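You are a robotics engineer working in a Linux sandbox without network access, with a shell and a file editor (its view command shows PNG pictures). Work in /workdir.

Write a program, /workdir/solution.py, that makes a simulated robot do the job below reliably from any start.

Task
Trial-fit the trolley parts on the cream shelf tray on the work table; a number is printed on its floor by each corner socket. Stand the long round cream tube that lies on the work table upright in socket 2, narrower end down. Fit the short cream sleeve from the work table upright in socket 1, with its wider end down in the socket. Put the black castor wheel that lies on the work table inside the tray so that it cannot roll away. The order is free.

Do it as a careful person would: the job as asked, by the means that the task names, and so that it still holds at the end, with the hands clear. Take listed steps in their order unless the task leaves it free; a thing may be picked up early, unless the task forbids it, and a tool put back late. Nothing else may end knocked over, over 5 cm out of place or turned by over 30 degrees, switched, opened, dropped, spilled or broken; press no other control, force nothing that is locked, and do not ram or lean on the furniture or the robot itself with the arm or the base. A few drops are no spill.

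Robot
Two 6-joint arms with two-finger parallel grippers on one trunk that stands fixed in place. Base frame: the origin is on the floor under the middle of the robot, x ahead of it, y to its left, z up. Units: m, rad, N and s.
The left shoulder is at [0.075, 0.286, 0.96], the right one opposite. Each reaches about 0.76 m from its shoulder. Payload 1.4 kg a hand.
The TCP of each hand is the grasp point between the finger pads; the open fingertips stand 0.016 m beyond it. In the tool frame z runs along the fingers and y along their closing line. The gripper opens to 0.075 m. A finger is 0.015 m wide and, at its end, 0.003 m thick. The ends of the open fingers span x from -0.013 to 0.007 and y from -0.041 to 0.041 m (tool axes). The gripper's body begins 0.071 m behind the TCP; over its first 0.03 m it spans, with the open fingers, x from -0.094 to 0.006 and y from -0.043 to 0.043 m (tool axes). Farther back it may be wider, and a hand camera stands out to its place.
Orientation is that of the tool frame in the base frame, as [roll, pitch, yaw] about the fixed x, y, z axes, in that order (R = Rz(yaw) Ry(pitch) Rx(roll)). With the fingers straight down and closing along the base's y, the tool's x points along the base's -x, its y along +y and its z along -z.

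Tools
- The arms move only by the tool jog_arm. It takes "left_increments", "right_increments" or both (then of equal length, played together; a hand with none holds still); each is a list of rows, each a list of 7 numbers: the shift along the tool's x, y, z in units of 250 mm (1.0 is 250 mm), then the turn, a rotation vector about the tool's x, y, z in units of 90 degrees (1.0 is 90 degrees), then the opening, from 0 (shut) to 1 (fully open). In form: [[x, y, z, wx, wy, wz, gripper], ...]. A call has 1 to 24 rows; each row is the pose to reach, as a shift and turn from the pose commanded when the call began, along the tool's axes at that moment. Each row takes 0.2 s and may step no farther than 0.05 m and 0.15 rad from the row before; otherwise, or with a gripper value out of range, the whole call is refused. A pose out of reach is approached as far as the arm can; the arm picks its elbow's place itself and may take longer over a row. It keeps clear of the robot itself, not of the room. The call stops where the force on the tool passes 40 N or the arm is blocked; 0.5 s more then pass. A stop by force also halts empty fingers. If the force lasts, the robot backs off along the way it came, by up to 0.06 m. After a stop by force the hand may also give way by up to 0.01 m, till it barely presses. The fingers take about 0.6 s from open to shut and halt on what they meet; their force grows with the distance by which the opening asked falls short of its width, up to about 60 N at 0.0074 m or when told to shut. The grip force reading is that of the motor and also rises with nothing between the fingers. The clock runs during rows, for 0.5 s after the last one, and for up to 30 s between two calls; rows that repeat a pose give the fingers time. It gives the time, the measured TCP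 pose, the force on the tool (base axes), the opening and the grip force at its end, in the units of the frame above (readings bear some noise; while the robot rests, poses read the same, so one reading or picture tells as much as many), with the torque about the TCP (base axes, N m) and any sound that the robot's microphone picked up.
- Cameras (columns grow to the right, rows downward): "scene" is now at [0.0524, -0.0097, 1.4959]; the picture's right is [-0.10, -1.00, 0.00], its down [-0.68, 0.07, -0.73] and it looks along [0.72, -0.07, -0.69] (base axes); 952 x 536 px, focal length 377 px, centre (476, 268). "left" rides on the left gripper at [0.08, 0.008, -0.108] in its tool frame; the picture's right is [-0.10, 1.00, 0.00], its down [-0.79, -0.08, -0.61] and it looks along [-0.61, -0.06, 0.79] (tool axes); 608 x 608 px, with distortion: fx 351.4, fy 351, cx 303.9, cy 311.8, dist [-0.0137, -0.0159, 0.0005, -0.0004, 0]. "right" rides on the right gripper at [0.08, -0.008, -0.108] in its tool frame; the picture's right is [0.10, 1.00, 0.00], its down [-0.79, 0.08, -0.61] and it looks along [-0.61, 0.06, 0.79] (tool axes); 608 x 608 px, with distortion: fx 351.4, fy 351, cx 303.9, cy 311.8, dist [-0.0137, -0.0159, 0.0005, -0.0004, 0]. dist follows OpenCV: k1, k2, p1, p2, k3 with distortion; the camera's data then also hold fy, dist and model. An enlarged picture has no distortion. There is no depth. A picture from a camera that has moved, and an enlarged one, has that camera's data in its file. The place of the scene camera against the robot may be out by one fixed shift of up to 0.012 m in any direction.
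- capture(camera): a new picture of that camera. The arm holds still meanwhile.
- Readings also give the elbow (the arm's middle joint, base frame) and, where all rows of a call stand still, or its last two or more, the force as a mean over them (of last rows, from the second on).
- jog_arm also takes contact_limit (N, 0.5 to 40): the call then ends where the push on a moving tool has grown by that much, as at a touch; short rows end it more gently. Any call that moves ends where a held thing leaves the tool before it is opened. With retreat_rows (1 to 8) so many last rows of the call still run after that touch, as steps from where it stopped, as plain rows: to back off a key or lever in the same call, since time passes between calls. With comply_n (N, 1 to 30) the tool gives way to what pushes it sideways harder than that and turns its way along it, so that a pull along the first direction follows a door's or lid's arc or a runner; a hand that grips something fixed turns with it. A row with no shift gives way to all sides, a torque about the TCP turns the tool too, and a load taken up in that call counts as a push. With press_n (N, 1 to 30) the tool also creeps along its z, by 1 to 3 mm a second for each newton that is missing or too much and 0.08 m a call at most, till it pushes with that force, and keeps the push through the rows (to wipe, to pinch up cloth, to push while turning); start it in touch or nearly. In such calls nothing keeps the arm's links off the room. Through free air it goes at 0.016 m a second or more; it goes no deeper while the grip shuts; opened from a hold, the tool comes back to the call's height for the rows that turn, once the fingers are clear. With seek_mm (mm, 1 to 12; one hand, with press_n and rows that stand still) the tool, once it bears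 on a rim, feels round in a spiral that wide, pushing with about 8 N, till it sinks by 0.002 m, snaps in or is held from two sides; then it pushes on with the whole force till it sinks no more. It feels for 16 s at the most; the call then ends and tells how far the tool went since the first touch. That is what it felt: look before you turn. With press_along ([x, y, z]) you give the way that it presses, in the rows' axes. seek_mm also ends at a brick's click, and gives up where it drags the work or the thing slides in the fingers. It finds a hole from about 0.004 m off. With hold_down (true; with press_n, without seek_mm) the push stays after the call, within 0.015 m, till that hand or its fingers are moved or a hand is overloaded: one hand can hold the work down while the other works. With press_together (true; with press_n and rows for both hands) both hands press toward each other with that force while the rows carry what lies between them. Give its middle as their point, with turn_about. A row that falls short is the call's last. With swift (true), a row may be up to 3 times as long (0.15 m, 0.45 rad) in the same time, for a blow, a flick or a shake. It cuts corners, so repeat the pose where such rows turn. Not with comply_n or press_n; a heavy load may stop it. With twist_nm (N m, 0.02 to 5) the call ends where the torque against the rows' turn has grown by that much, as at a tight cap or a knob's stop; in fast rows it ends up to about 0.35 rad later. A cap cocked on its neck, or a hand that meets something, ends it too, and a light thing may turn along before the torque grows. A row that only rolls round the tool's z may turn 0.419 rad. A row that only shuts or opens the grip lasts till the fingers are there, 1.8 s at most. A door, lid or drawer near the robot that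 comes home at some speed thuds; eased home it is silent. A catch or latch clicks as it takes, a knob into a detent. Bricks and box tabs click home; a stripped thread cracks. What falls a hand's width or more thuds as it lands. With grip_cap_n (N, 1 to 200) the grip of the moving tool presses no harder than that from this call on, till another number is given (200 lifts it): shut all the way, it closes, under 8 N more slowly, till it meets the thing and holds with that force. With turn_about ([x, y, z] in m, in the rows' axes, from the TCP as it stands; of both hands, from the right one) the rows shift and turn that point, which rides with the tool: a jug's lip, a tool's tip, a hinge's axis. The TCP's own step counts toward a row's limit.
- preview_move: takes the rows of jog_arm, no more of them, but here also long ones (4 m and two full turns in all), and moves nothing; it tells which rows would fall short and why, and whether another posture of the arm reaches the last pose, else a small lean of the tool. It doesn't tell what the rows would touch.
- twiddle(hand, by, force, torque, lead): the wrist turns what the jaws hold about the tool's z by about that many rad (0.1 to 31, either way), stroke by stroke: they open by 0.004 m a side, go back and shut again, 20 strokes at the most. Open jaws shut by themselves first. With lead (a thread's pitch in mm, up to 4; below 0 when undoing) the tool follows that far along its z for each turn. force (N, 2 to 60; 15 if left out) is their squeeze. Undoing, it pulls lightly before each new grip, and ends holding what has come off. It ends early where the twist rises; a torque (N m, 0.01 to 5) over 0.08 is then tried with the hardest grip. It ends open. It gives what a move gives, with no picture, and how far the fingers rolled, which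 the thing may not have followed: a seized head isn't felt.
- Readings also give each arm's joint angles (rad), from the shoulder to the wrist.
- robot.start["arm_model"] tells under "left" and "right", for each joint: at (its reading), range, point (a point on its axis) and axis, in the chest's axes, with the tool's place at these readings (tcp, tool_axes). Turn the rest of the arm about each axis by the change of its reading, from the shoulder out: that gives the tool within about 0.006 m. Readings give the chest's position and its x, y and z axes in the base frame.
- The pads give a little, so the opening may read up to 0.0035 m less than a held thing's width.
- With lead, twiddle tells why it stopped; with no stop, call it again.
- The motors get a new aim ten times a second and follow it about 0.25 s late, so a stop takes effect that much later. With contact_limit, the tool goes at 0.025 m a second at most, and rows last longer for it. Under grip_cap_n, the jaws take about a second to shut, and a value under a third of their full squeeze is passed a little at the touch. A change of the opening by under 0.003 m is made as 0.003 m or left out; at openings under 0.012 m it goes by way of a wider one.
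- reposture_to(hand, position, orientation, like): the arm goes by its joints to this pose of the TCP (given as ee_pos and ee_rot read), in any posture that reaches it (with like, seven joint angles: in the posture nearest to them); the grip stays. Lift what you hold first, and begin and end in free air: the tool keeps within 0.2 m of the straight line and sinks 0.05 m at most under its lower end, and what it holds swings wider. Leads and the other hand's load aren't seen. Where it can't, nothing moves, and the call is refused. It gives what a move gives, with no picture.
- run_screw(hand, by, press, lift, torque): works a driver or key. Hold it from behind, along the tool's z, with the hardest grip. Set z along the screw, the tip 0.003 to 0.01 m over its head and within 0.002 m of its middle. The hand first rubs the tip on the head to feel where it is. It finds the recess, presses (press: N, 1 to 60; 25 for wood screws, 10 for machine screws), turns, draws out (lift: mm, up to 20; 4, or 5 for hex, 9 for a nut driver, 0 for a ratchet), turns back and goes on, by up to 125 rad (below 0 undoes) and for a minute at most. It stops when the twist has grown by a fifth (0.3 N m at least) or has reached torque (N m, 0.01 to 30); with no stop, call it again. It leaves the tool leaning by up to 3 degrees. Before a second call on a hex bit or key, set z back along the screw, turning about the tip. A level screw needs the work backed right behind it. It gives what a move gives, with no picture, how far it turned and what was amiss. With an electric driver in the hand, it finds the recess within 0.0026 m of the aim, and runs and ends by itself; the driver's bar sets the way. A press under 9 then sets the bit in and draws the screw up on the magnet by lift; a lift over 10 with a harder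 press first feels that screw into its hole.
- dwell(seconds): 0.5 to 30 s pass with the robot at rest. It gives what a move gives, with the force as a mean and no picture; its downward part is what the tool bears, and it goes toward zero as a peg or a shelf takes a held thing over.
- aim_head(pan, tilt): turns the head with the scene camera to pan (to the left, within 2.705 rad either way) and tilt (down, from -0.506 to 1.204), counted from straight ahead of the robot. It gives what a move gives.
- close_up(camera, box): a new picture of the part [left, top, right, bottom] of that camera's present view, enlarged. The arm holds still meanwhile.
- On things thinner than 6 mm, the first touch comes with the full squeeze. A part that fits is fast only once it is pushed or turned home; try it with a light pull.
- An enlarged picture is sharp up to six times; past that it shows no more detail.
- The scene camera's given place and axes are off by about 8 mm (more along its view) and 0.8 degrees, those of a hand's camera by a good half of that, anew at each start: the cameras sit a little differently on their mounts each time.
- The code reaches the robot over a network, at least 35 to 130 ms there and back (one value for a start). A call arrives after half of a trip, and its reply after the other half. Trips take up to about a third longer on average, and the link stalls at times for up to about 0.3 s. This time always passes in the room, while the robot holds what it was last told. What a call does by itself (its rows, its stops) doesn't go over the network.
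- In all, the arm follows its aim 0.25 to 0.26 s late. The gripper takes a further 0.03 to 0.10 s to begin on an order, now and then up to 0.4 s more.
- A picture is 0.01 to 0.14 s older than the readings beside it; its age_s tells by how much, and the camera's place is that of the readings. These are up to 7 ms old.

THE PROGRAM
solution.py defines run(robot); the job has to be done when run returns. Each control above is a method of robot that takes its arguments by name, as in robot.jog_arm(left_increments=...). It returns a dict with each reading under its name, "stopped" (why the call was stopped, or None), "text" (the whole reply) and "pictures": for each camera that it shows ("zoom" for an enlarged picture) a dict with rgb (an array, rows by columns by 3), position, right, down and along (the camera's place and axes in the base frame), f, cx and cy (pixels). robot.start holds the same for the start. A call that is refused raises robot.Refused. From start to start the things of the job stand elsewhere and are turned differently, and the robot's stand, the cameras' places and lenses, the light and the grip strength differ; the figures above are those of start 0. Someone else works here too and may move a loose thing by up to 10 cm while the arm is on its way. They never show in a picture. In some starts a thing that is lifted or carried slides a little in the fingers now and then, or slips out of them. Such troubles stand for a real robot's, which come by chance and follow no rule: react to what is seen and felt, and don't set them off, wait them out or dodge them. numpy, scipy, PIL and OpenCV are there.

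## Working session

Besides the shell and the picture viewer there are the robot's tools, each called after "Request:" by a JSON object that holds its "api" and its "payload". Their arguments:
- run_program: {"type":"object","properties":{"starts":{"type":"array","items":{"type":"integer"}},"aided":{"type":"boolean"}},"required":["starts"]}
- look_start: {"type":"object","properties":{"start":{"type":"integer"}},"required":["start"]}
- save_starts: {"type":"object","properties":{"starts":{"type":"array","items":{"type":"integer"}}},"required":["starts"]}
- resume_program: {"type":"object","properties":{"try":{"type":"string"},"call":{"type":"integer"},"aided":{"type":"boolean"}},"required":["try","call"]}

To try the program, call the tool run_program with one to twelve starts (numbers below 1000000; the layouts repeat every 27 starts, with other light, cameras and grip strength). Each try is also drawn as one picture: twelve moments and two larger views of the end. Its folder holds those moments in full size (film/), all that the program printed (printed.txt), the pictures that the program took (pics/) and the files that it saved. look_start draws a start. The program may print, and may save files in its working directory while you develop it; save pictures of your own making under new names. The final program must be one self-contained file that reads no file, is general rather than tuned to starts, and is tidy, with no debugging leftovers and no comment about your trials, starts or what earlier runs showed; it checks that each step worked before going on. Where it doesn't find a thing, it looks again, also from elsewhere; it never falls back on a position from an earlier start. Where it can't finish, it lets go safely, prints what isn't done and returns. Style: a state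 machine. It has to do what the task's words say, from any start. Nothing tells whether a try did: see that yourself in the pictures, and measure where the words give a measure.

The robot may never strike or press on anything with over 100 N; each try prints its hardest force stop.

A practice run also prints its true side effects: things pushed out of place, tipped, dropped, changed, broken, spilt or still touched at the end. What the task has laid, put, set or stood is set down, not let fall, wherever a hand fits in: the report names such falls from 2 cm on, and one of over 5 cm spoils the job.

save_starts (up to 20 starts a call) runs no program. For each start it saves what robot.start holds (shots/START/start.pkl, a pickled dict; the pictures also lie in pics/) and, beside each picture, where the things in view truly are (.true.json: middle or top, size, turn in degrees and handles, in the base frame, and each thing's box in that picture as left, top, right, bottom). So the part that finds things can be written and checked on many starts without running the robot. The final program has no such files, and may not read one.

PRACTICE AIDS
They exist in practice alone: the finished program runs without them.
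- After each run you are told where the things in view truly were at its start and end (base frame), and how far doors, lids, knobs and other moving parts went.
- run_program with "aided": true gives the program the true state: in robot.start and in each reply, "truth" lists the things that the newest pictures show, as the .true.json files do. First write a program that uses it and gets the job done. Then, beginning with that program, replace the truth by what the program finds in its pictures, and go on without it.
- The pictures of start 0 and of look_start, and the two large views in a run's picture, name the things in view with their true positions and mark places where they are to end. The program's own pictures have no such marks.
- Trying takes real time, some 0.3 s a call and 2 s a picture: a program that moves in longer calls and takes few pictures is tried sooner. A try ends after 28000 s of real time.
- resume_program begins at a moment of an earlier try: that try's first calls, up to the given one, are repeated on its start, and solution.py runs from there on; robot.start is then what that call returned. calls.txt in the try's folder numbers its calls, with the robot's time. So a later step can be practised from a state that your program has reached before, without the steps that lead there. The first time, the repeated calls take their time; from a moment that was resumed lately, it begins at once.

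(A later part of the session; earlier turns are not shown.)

View /tmp/z1037.png

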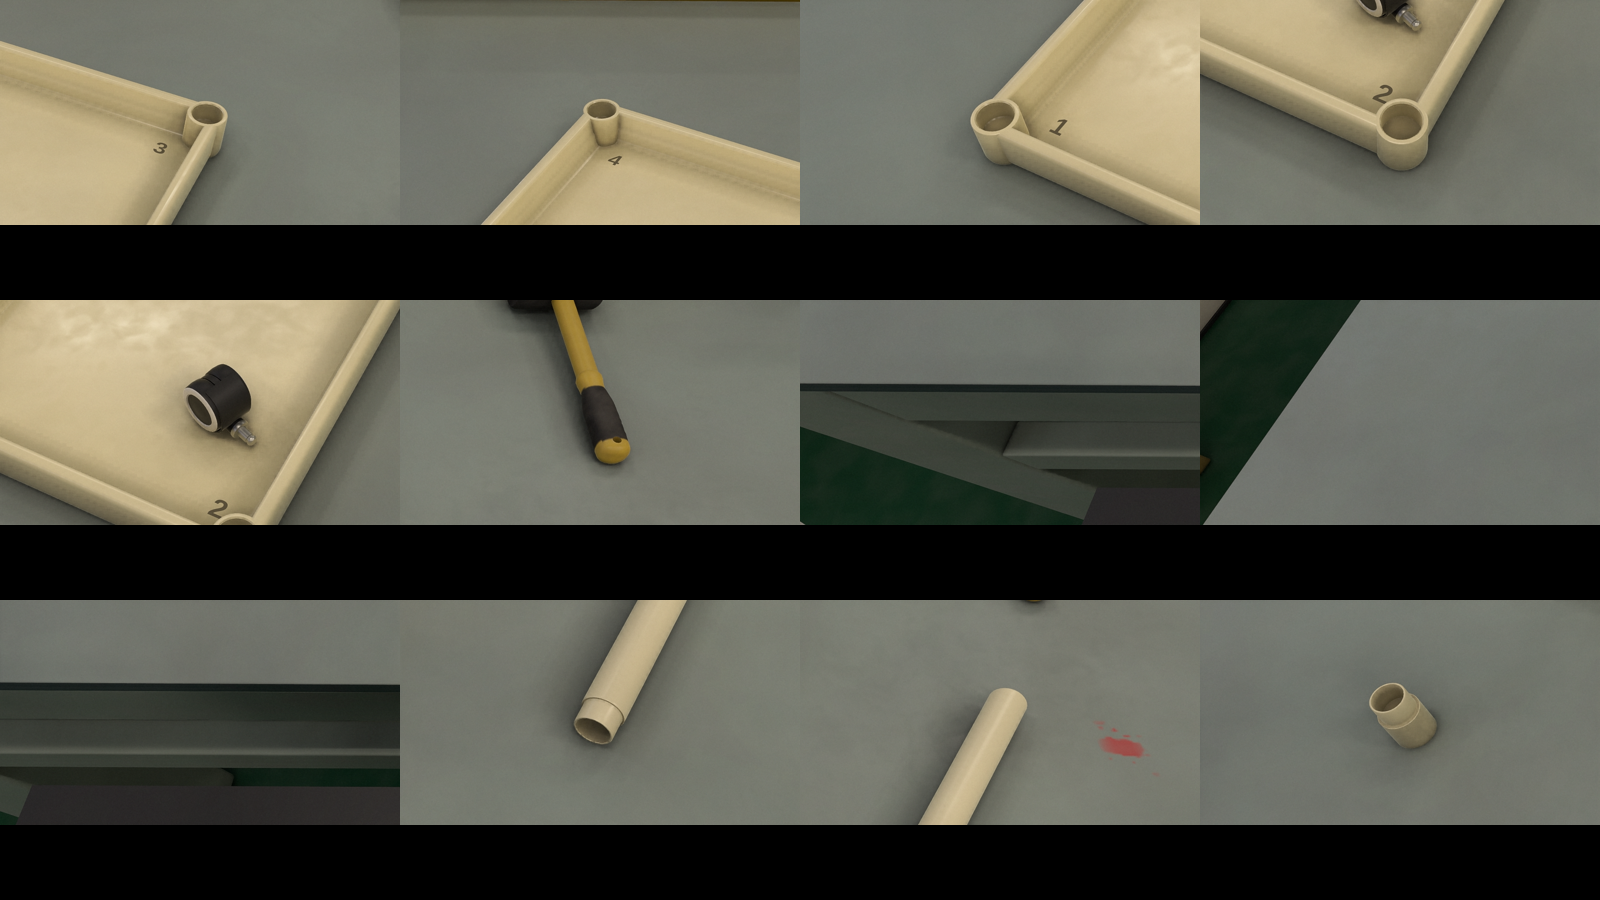

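```bash
cd /workdir; sed -n 1225,1275p solution.py; sed -n 1630,2009p solution.py
```

```text
        around = [np.abs(outline - Tray.WALL) - 0.02, room_around(balls, []), on_grid(self.free, balls) - 0.02]
        around += [body.clearance(balls) for body in others[1:]]
        room = np.min(around, 0).min(1) - shape.radius - shape.bulge
        keep = (room > 0.012) & ((outline[:, 0] < 0) | (not final))
        extra = 2 * np.exp(-room / 0.015) + 1.5 * norm(origins - self.scene.parts[shape].origin)
        if final:
            extra += sum(np.exp(-norm(origins - self.scene.socket(n).origin) / 0.1) for n in SOCKET_NUMBER.values())
        if shape is SLEEVE and lean > 0:
            extra += 2
        return Places(shape, origins[keep], headings[keep], lean, others, self.NEED_AHEAD, extra[keep],
                      watched=not final)

    def starts(self, shape, need, twist=0.0, play=PLAY):
        """The part where it is. The castor is taken beside its stem: by the tread, or by the faces if on its wheels."""
        part = self.scene.parts[shape]
        heading, lean, spins = part.heading, part.lean, None
        if shape is CASTOR and (lean > 0.2 or need >= self.NEED):
            aside = [0, -0.3, 0.3]
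            if lean > 1.1:
                heading, lean = heading + np.pi / 2, 0
            elif lean < 0.2 or need < self.NEED:
                aside += [-0.6, 0.6]
            spins = np.add.outer([0, np.pi], aside).ravel()
        return Places(shape, part.origin, heading, lean, self.scene.others(shape), need, upward=LIFT / 2, spins=spins,
                      twist=twist, play=play, failed=self.failed)

    def goals(self, shape, need):
        """Where the part is to end."""
        if shape is CASTOR:
            return self.resting_places(shape, 0, True)
        seat = seated(shape, self.scene.socket(SOCKET_NUMBER[shape])).origin
        places = Places(shape, seat, 0, 0, self.scene.others(shape), need, upward=0.06)
        places.cost += np.where(GRASPS[shape][:, -1] > 0, 0, np.inf)
        return places

    def stages(self, shape):
        leans = {POST: (np.pi / 2,), SLEEVE: (0, np.pi / 2), CASTOR: (0,)}[shape]
        return [self.resting_places(shape, lean) for lean in leans]

    def in_reach(self, shape, need=NEED):
        """Whether a tube's socket can be reached, and the tube itself if it has come to lie in the tray."""
        if not np.isfinite(self.goals(shape, need).cost).any():
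            return False
        rides = self.scene.rides(self.scene.parts[shape])
        return not rides or np.isfinite(self.starts(shape, self.NEED_AT_WORST, play=NARROW_PLAY).cost).any()

    def targets(self, shape):
        """Where a move may end, each with the cost of getting to the goal from there in up to two more moves."""
        goals, stages = self.goals(shape, self.NEED), self.stages(shape)
        targets = [(goals, goals.cost)]
        for _ in range(2):


# ---------------------------------------------------------------- the job

ORDER = (CASTOR, SLEEVE, POST)
HEAD_POSES = ((0.0, 0.92), (0.45, 1.05), (-0.45, 1.05), (0.0, 1.15))
SWINGS = (1.8, 0.9, 0.0)  # an arm rests at the first, and its camera searches from all
LOW_LIFT = 0.045  # the castor is carried low, since it would roll far from a fall
HOVER = 0.009  # a tube is lined up at this height over its socket
ENTRY_SHORT, ENTRY_LEANS = 0.002, (0.06, 0.04, 0.02, 0.0)
PUSHES = (22, 25, 28, 30)
MAX_ROUNDS = 36


class State(Enum):
    SURVEY = auto()
    SEARCH = auto()
    CHOOSE = auto()
    SLIDE_TRAY = auto()
    PICK = auto()
    CARRY_TO_SOCKET = auto()
    LINE_UP = auto()
    ENTER = auto()
    PUSH_HOME = auto()
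    SET_DOWN = auto()
    RELEASE = auto()
    RECOVER = auto()
    FINISH = auto()
    END = auto()


class Job:
    """The state machine. Each state is a method that returns the next state."""

    def __init__(self, robot):
        self.robot = robot
        self.arms = [Arm(robot, linkage) for linkage in LINKAGES]
        self.surveyor = Surveyor(robot, self.arms)
        self.arm = self.scene = self.move = self.socket = self.troubled = None
        self.tray_home = None  # where the tray stood before the robot shifted it
        self.expected = {}  # where each part was last seen or put
        self.placed = set()  # the parts that were set down at their goals or pushed home
        self.failed_grasps = []
        self.attempts = dict.fromkeys(ORDER, 0)
        self.rounds = self.entries = self.slides_back = 0

    def run(self):
        state = State.SURVEY
        while state is not State.END:
            try:
                state = getattr(self, state.name.lower())()
            except (Trouble, self.robot.Refused) as trouble:
                print(f"{state.name.lower()}: {trouble}")
                self.troubled = state
                self.rounds += 1
                state = State.RECOVER if self.rounds < MAX_ROUNDS + 6 or self.arm.held else State.FINISH

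    def obstacles(self, shape=None):
        if not self.scene:
            return [Body(Tray(), np.array([0.6, 0.0, RIM]), np.eye(3))]
        return [self.scene.tray] + [body for key, body in self.expected.items() if key is not shape]

    def is_at_goal(self, shape):
        part = self.scene.parts.get(shape)
        if not part:
            return False
        if shape is CASTOR:
            return Tray().outline(self.scene.tray.local(part.origin)) < -0.02 and part.origin[2] < FLOOR + 0.04
        off = part.origin - self.scene.socket(SOCKET_NUMBER[shape]).origin
        return norm(off[:2]) < 0.012 and off[2] < -0.006 and part.lean < 0.2

    def is_done(self, shape):
        return shape in self.placed and self.is_at_goal(shape)

    def swing(self, arm, swing):
        self.arm, perch = arm, arm.linkage.perch(swing)
        if norm(arm.reading.origin - perch.origin) > 0.05:
            arm.travel(perch, self.obstacles())

    def survey(self):
        """Swing the arms aside and find everything, from further head poses if need be."""
        self.rounds += 1
        for arm in self.arms:
            self.swing(arm, SWINGS[0])
        last = self.scene and replace(self.scene, parts=self.expected)
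        found, scene = {}, None
        for pan, tilt in HEAD_POSES:
            scene = self.surveyor.survey(pan, tilt, last) or scene
            found = {**scene.parts, **found} if scene else found
            if len(found) == len(ORDER):
                break
        if not scene:
            return State.FINISH
        if not last:
            self.tray_home = scene.tray
        elif norm(scene.tray.origin - last.tray.origin) > 0.04:
            self.tray_home = self.tray_home.inside(last.tray).carried_by(scene.tray)  # someone else moved it
        self.scene = replace(scene, parts=found)
        self.expected = {**{shape: last.with_tray_at(scene.tray).parts[shape] for shape in self.placed}, **found}
        return State.CHOOSE if len(found) == len(ORDER) else State.SEARCH

    def search(self):
        """Look from elsewhere, with the hands' cameras, for what the head didn't find."""
        for arm in self.arms:
            arm.skew = np.eye(3)
        for swing, arm in itertools.product(SWINGS, self.arms):
            if len(self.scene.parts) < len(ORDER) and arm.room_at(arm.linkage.perch(swing), self.obstacles()) > 0.03:
                with contextlib.suppress(Trouble):
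                    self.swing(arm, swing)
                    self.scene.parts = self.surveyor.search(arm, self.scene, self.expected)
                    self.expected.update(self.scene.parts)
                self.swing(arm, SWINGS[0])
        if len(self.scene.parts) < len(ORDER) and self.surveyor.refuted:
            self.surveyor.refuted = []  # nothing better has turned up, so they get another chance
            return State.SURVEY
        return State.CHOOSE

    def choose(self):
        """Take the next part that can be moved. The tray is slid into reach where need be, and back in the end."""
        planner = Planner(self.scene, self.failed_grasps)
        waiting = [shape for shape in ORDER if shape in self.scene.parts and not self.is_done(shape)]
        waiting.sort(key=lambda shape: self.attempts[shape] // 6)
        for shape in waiting if self.rounds < MAX_ROUNDS else []:
            tubes = [shape] + [other for other in waiting if other not in (shape, CASTOR)]
            slide = shape is not CASTOR and not planner.in_reach(shape) and planner.slide_into_reach(tubes)
            self.move, state = (slide, State.SLIDE_TRAY) if slide else (planner.next_move(shape), State.PICK)
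            if self.move:
                self.arm = self.arms[self.move.arm]
                self.attempts[shape] += 1
                return state
        tray, home = self.scene.tray, self.tray_home
        if self.slides_back < 3 and (norm(tray.origin - home.origin) > 0.03 or norm(tray.turn_to(home)) > 0.2):
            self.slides_back += 1
            targets = [tray.toward(home, share) for share in (1, 0.7, 0.4)]
            moves = (planner.slide_to(target) for target in targets if planner.can_slide(target, 0.005))
            self.move = next(filter(None, moves), None)
            if self.move:
                self.arm = self.arms[self.move.arm]
                return State.SLIDE_TRAY
        return State.FINISH

    def slide_tray(self):
        """Pinch a wall of the tray squarely and slide it over the table."""
        arm, tray = self.arm, self.scene.tray
        pinch = self.move.hold_at_part.carried_by(tray)
        self.failed_grasps.append(pinch)
        arm.opening, arm.skew = TRAY_GAP, np.eye(3)
        arm.travel(pinch.moved(0.06 * UP), self.obstacles())
        arm.settle(pinch.moved(0.035 * UP))
        outward = unit(pinch.rotation[:, 1] * FLAT)
        outward *= np.sign(outward @ (pinch.origin - tray.origin))
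        wall = arm.sight_wall(Body(Wall(), pinch.origin, np.column_stack([UP, outward, np.cross(UP, outward)])))
        if not wall:
            raise Trouble("the tray's wall isn't where it was seen")
        pinch = pinch.moved((wall.origin - pinch.origin) @ outward * outward)
        arm.settle(pinch)
        arm.set_opening(0.0)
        if not 0.01 < arm.width < 0.026:
            raise Trouble("the fingers missed the tray's wall")
        goal = arm.tool.inside(tray).carried_by(self.move.target)
        self.scene = self.scene.with_tray_at(self.move.target)
        self.expected.update(self.scene.parts)
        arm.drag(goal)
        if norm(goal.origin - arm.tool.origin) < 0.015:
            self.failed_grasps.pop()
        arm.set_opening(TRAY_GAP)
        arm.shift(0.06 * UP)
        return State.SURVEY

    def approach(self, grasp):
        """Close in on the part under the hand's camera. Returns how far it lies from where the survey had it."""
        arm, shape, tray = self.arm, self.move.part.shape, self.scene.tray
        surveyed, error, reach = self.scene.parts[shape], np.zeros(3), 0.04
        arm.travel(grasp.moved(-APPROACH * grasp.axis), self.obstacles())
        for standoff in (APPROACH, 0.035, 0.0):
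            within = 0.003 + 0.1 * standoff
            for attempt in range(3):
                if standoff < APPROACH or attempt:
                    arm.settle(grasp.moved(error - standoff * grasp.axis), within)
                part = arm.sight(arm.look(), surveyed.moved(error), reach, [tray.moved(error), BEAM])
                if not part or norm(part.origin - surveyed.origin) > 0.05:
                    self.surveyor.refuted.append(surveyed)
                    raise Trouble(f"the {shape.name} isn't where it was seen")
                shift = part.origin - surveyed.origin - error
                if shape is POST and not shows_foot(part):
                    shift -= (shift @ surveyed.axis) * surveyed.axis
                error, reach = error + shift, 0.015
                off = norm(grasp.origin + error - standoff * grasp.axis - arm.tool.origin)
                if off < within * (1 + attempt / 2) or arm.bears:
                    break
            if off > within + 0.005:
                raise Trouble(f"the hand doesn't get to the {shape.name}")
        return error

    def pick(self):
        """Grip the part and lift it, unless it stands in its socket and only needs the push."""
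        arm, shape = self.arm, self.move.part.shape
        arm.opening = self.move.gap
        grasp = self.move.hold_at_part.carried_by(self.move.part)
        self.placed.discard(shape)
        self.failed_grasps.append(grasp)
        balls = hand_balls(arm.opening)
        lowest = (grasp.world(balls[:, :3])[:, 2] - balls[:, 3]).min()
        error = self.approach(grasp.moved(max(ground_under(self.scene.tray, grasp.origin) + 0.004 - lowest, 0) * UP))
        before = self.move.part.moved(error).inside(arm.tool)
        arm.set_opening(0.0)
        if not 2 * shape.radius - 0.011 < arm.width < 2 * shape.radius + 0.007:
            raise Trouble(f"the fingers missed the {shape.name}")
        middle, squared = before.world(self.move.hold_at_part.origin), turn_onto(before.axis, before.axis * [1, 0, 1])
        arm.held = before.moved(-middle * [0, 1, 0], squared, middle)  # the fingers centre it and turn it square
        arm.height_error = error[2]
        self.expected.pop(shape)
        if shape is not CASTOR and self.is_at_goal(shape):
            self.socket = self.scene.socket(SOCKET_NUMBER[shape]).moved(error)
            return State.PUSH_HOME
        has_room = arm.room_at(arm.tool.moved(LOW_LIFT * UP), self.obstacles()) > 0.03
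        arm.lift(LOW_LIFT if shape is CASTOR and has_room else LIFT)
        self.failed_grasps.pop()
        if shape is not CASTOR and arm.check_held(arm.look()) and arm.barely_holds():
            print(f"pick: the {shape.name} has slid to the fingertips")
            self.move = self.move.undone()
        return State.CARRY_TO_SOCKET if self.move.fits else State.SET_DOWN

    def over_socket(self, height, back=0.0):
        tool = self.arm.pose_for(seated(self.arm.held.shape, self.socket, -height), self.move.hold_at_target)
        return tool.moved(-back * unit(tool.axis * FLAT))

    def foot_from_socket(self):
        return self.arm.held.carried_by(self.arm.tool).origin - self.socket.origin

    def is_in_socket(self):
        foot = self.foot_from_socket()
        return foot[2] < -0.005 and norm(foot[:2]) < 0.015

    def outward(self):
        return unit((self.socket.origin - self.arm.linkage.base) * FLAT)

    def entry_pose(self, height):
        """The tube leans away from the shoulder with its foot a little short, since a push slides the foot outward."""
        outward, foot = self.outward(), self.socket.origin + height * UP
        tools = [self.over_socket(height).moved(-ENTRY_SHORT * outward, turn_by(lean * np.cross(UP, outward)), foot)
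                 for lean in ENTRY_LEANS]
        return next((tool for tool in tools if self.arm.slack(tool.moved(0.03 * UP)) > LEAST_SLACK), tools[-1])

    def measure(self, reach):
        """See the tube and its socket in one picture."""
        arm, view = self.arm, self.arm.look()
        shape, skew = arm.held.shape, arm.skew
        close = arm.look_closely(view, self.socket.origin + HOVER / 2 * UP) if reach < 0.02 else None
        if not arm.check_held(view, [self.socket], close):
            raise Trouble(f"the {shape.name} can't be made out in the fingers")
        socket = arm.sight(view, self.socket, reach, close=close) or close and arm.sight(view, self.socket, 0.04)
        if not socket or norm(socket.origin - self.scene.socket(SOCKET_NUMBER[shape]).origin) > 0.05:
            arm.skew = skew
            raise Trouble("the socket isn't where it was seen")
        self.socket = socket

    def carry_to_socket(self):
        """Bring the tube upright before its socket and find that with the hand's camera."""
        arm, shape = self.arm, self.arm.held.shape
        self.socket, self.entries = self.scene.socket(SOCKET_NUMBER[shape]), 0
        self.check_hold()
        spots = [self.over_socket(height, back) for height in (0.032, 0.042) for back in (0, 0.025, 0.05)]
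        spot = max(spots, key=lambda tool: (min(arm.slack(tool.moved(0.018 * UP)), LEAST_SLACK),
                                            arm.share_in_view(self.socket, tool)))
        arm.travel(spot.moved(0.018 * UP), self.obstacles(shape))
        arm.settle(spot, 0.006)
        try:
            self.measure(0.04)
        except Trouble:  # the tube's foot may be hiding the socket
            arm.settle(spot.moved(0.012 * UP), 0.004)
            self.measure(0.04)
        return State.LINE_UP

    def check_hold(self):
        """The tube may have slid in the fingers, so that the hand couldn't take it all the way in."""
        arm, shape = self.arm, self.arm.held.shape
        socket = self.scene.socket(SOCKET_NUMBER[shape])
        tool = arm.pose_for(seated(shape, socket), self.move.hold_at_target)
        room = hand_room(tool.origin, tool.rotation, arm.width, self.obstacles(shape))
        if arm.slack(tool) < 0.008 or room < -0.003 or tool.origin[2] > RIM + 0.06 or arm.barely_holds():
            raise Trouble(f"the {shape.name} doesn't sit right in the fingers")

    def line_up(self):
        """Come down over the socket again and again, until the tube ends up where it is meant to."""
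        for attempt in range(8):
            self.arm.come_down(self.entry_pose(HOVER if attempt else 2 * HOVER))
            self.measure(0.012)
            miss = self.foot_from_socket() + ENTRY_SHORT * self.outward()
            along, across = miss @ self.outward(), miss @ np.cross(UP, self.outward())
            if attempt and max(abs(across), abs(along) / 3, abs(miss[2] - HOVER) / 4) < 0.0005 + 0.00015 * attempt:
                break
        self.check_hold()
        return State.ENTER

    def enter(self):
        """Lower the tube into the socket and set it upright there; if it stays on the rim, line it up anew."""
        arm = self.arm
        arm.come_down(self.entry_pose(HOVER), HOVER + SNUG_DEPTH + 0.002)
        if not self.is_in_socket():
            arm.lower(self.foot_from_socket()[2] + SNUG_DEPTH, 0.005)
        if self.is_in_socket():
            arm.glide(self.over_socket(-SNUG_DEPTH - 0.002), 0.003)
            return State.PUSH_HOME
        self.entries += 1
        if self.entries > 5:
            raise Trouble(f"the {arm.held.shape.name} doesn't go into its socket")
        arm.lift(0.03)
        return State.LINE_UP

    def push_home(self):
        """Push the tube down, harder each time, until it is seen at the bottom of the socket."""
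        arm, shape, before = self.arm, self.arm.held.shape, 0.0
        for force in PUSHES:
            with contextlib.suppress(Blocked):
                arm.press(force)
            depth = arm.depth_in(self.socket) or -self.foot_from_socket()[2] - 0.001
            if depth > SOCKET_DEPTH - 0.0005 or SOCKET_DEPTH - 0.0015 < depth < before + 0.0003:
                break
            before = depth
        else:
            print(f"The {shape.name} is {depth * 1000:.0f} mm deep in its socket and goes no further.")
        self.placed.add(shape)
        return State.RELEASE

    def set_down(self):
        """Lower the part until the ground has taken it."""
        arm, shape = self.arm, self.arm.held.shape
        target = self.move.target.moved(arm.height_error * UP)
        arm.travel(arm.pose_for(target, self.move.hold_at_target).moved(LIFT * UP), self.obstacles(shape))
        if shape is not CASTOR:
            arm.check_held(arm.look())
        down = arm.pose_for(target, self.move.hold_at_target)
        arm.come_down(down.moved(0.015 * UP))
        lag = arm.lower(arm.tool.origin[2] - down.origin[2] + 0.007, 0.012)
        arm.shift(lag * UP)
        if shape is CASTOR:
            self.placed.add(shape)
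        return State.RELEASE

    def release(self):
        arm = self.arm
        shape, arm.held = arm.held.shape, None
        self.expected[shape] = self.move.target
        arm.set_opening(grasp_gap(shape))
        arm.shift(-APPROACH * arm.tool.axis)
        return State.SURVEY

    def recover(self):
        """Set down what is still held, or leave it in its socket; else open the hand and take it out of the way."""
        arm = self.arm
        if not arm.held:
            arm.skew = np.eye(3)
            arm.set_opening(max(arm.opening, 0.06))
            if arm.tool.origin[2] < RIM + 0.08:
                with contextlib.suppress(Trouble):
                    arm.withdraw()
            return State.SURVEY
        if self.troubled in (State.ENTER, State.PUSH_HOME) and self.is_in_socket():
            return State.RELEASE
        if self.troubled in (State.SET_DOWN, State.RECOVER):
            with contextlib.suppress(Blocked, self.robot.Refused):
                lag = arm.lower(arm.tool.origin[2] - TABLE, 0.02)
                arm.shift(lag * UP)
            return State.RELEASE
        arm.lift(0.05)
        self.move = Planner(self.scene).put_aside(self.move) or self.move.undone()
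        return State.SET_DOWN

    def finish(self):
        if not self.scene:
            print("Not done: the tray wasn't found.")
            return State.END
        undone = [shape.name for shape in ORDER if not self.is_done(shape)]
        print(f"Not done: {', '.join(undone)}." if undone else "All three parts are in place.")
        return State.END


def run(robot):
    Job(robot).run()
```

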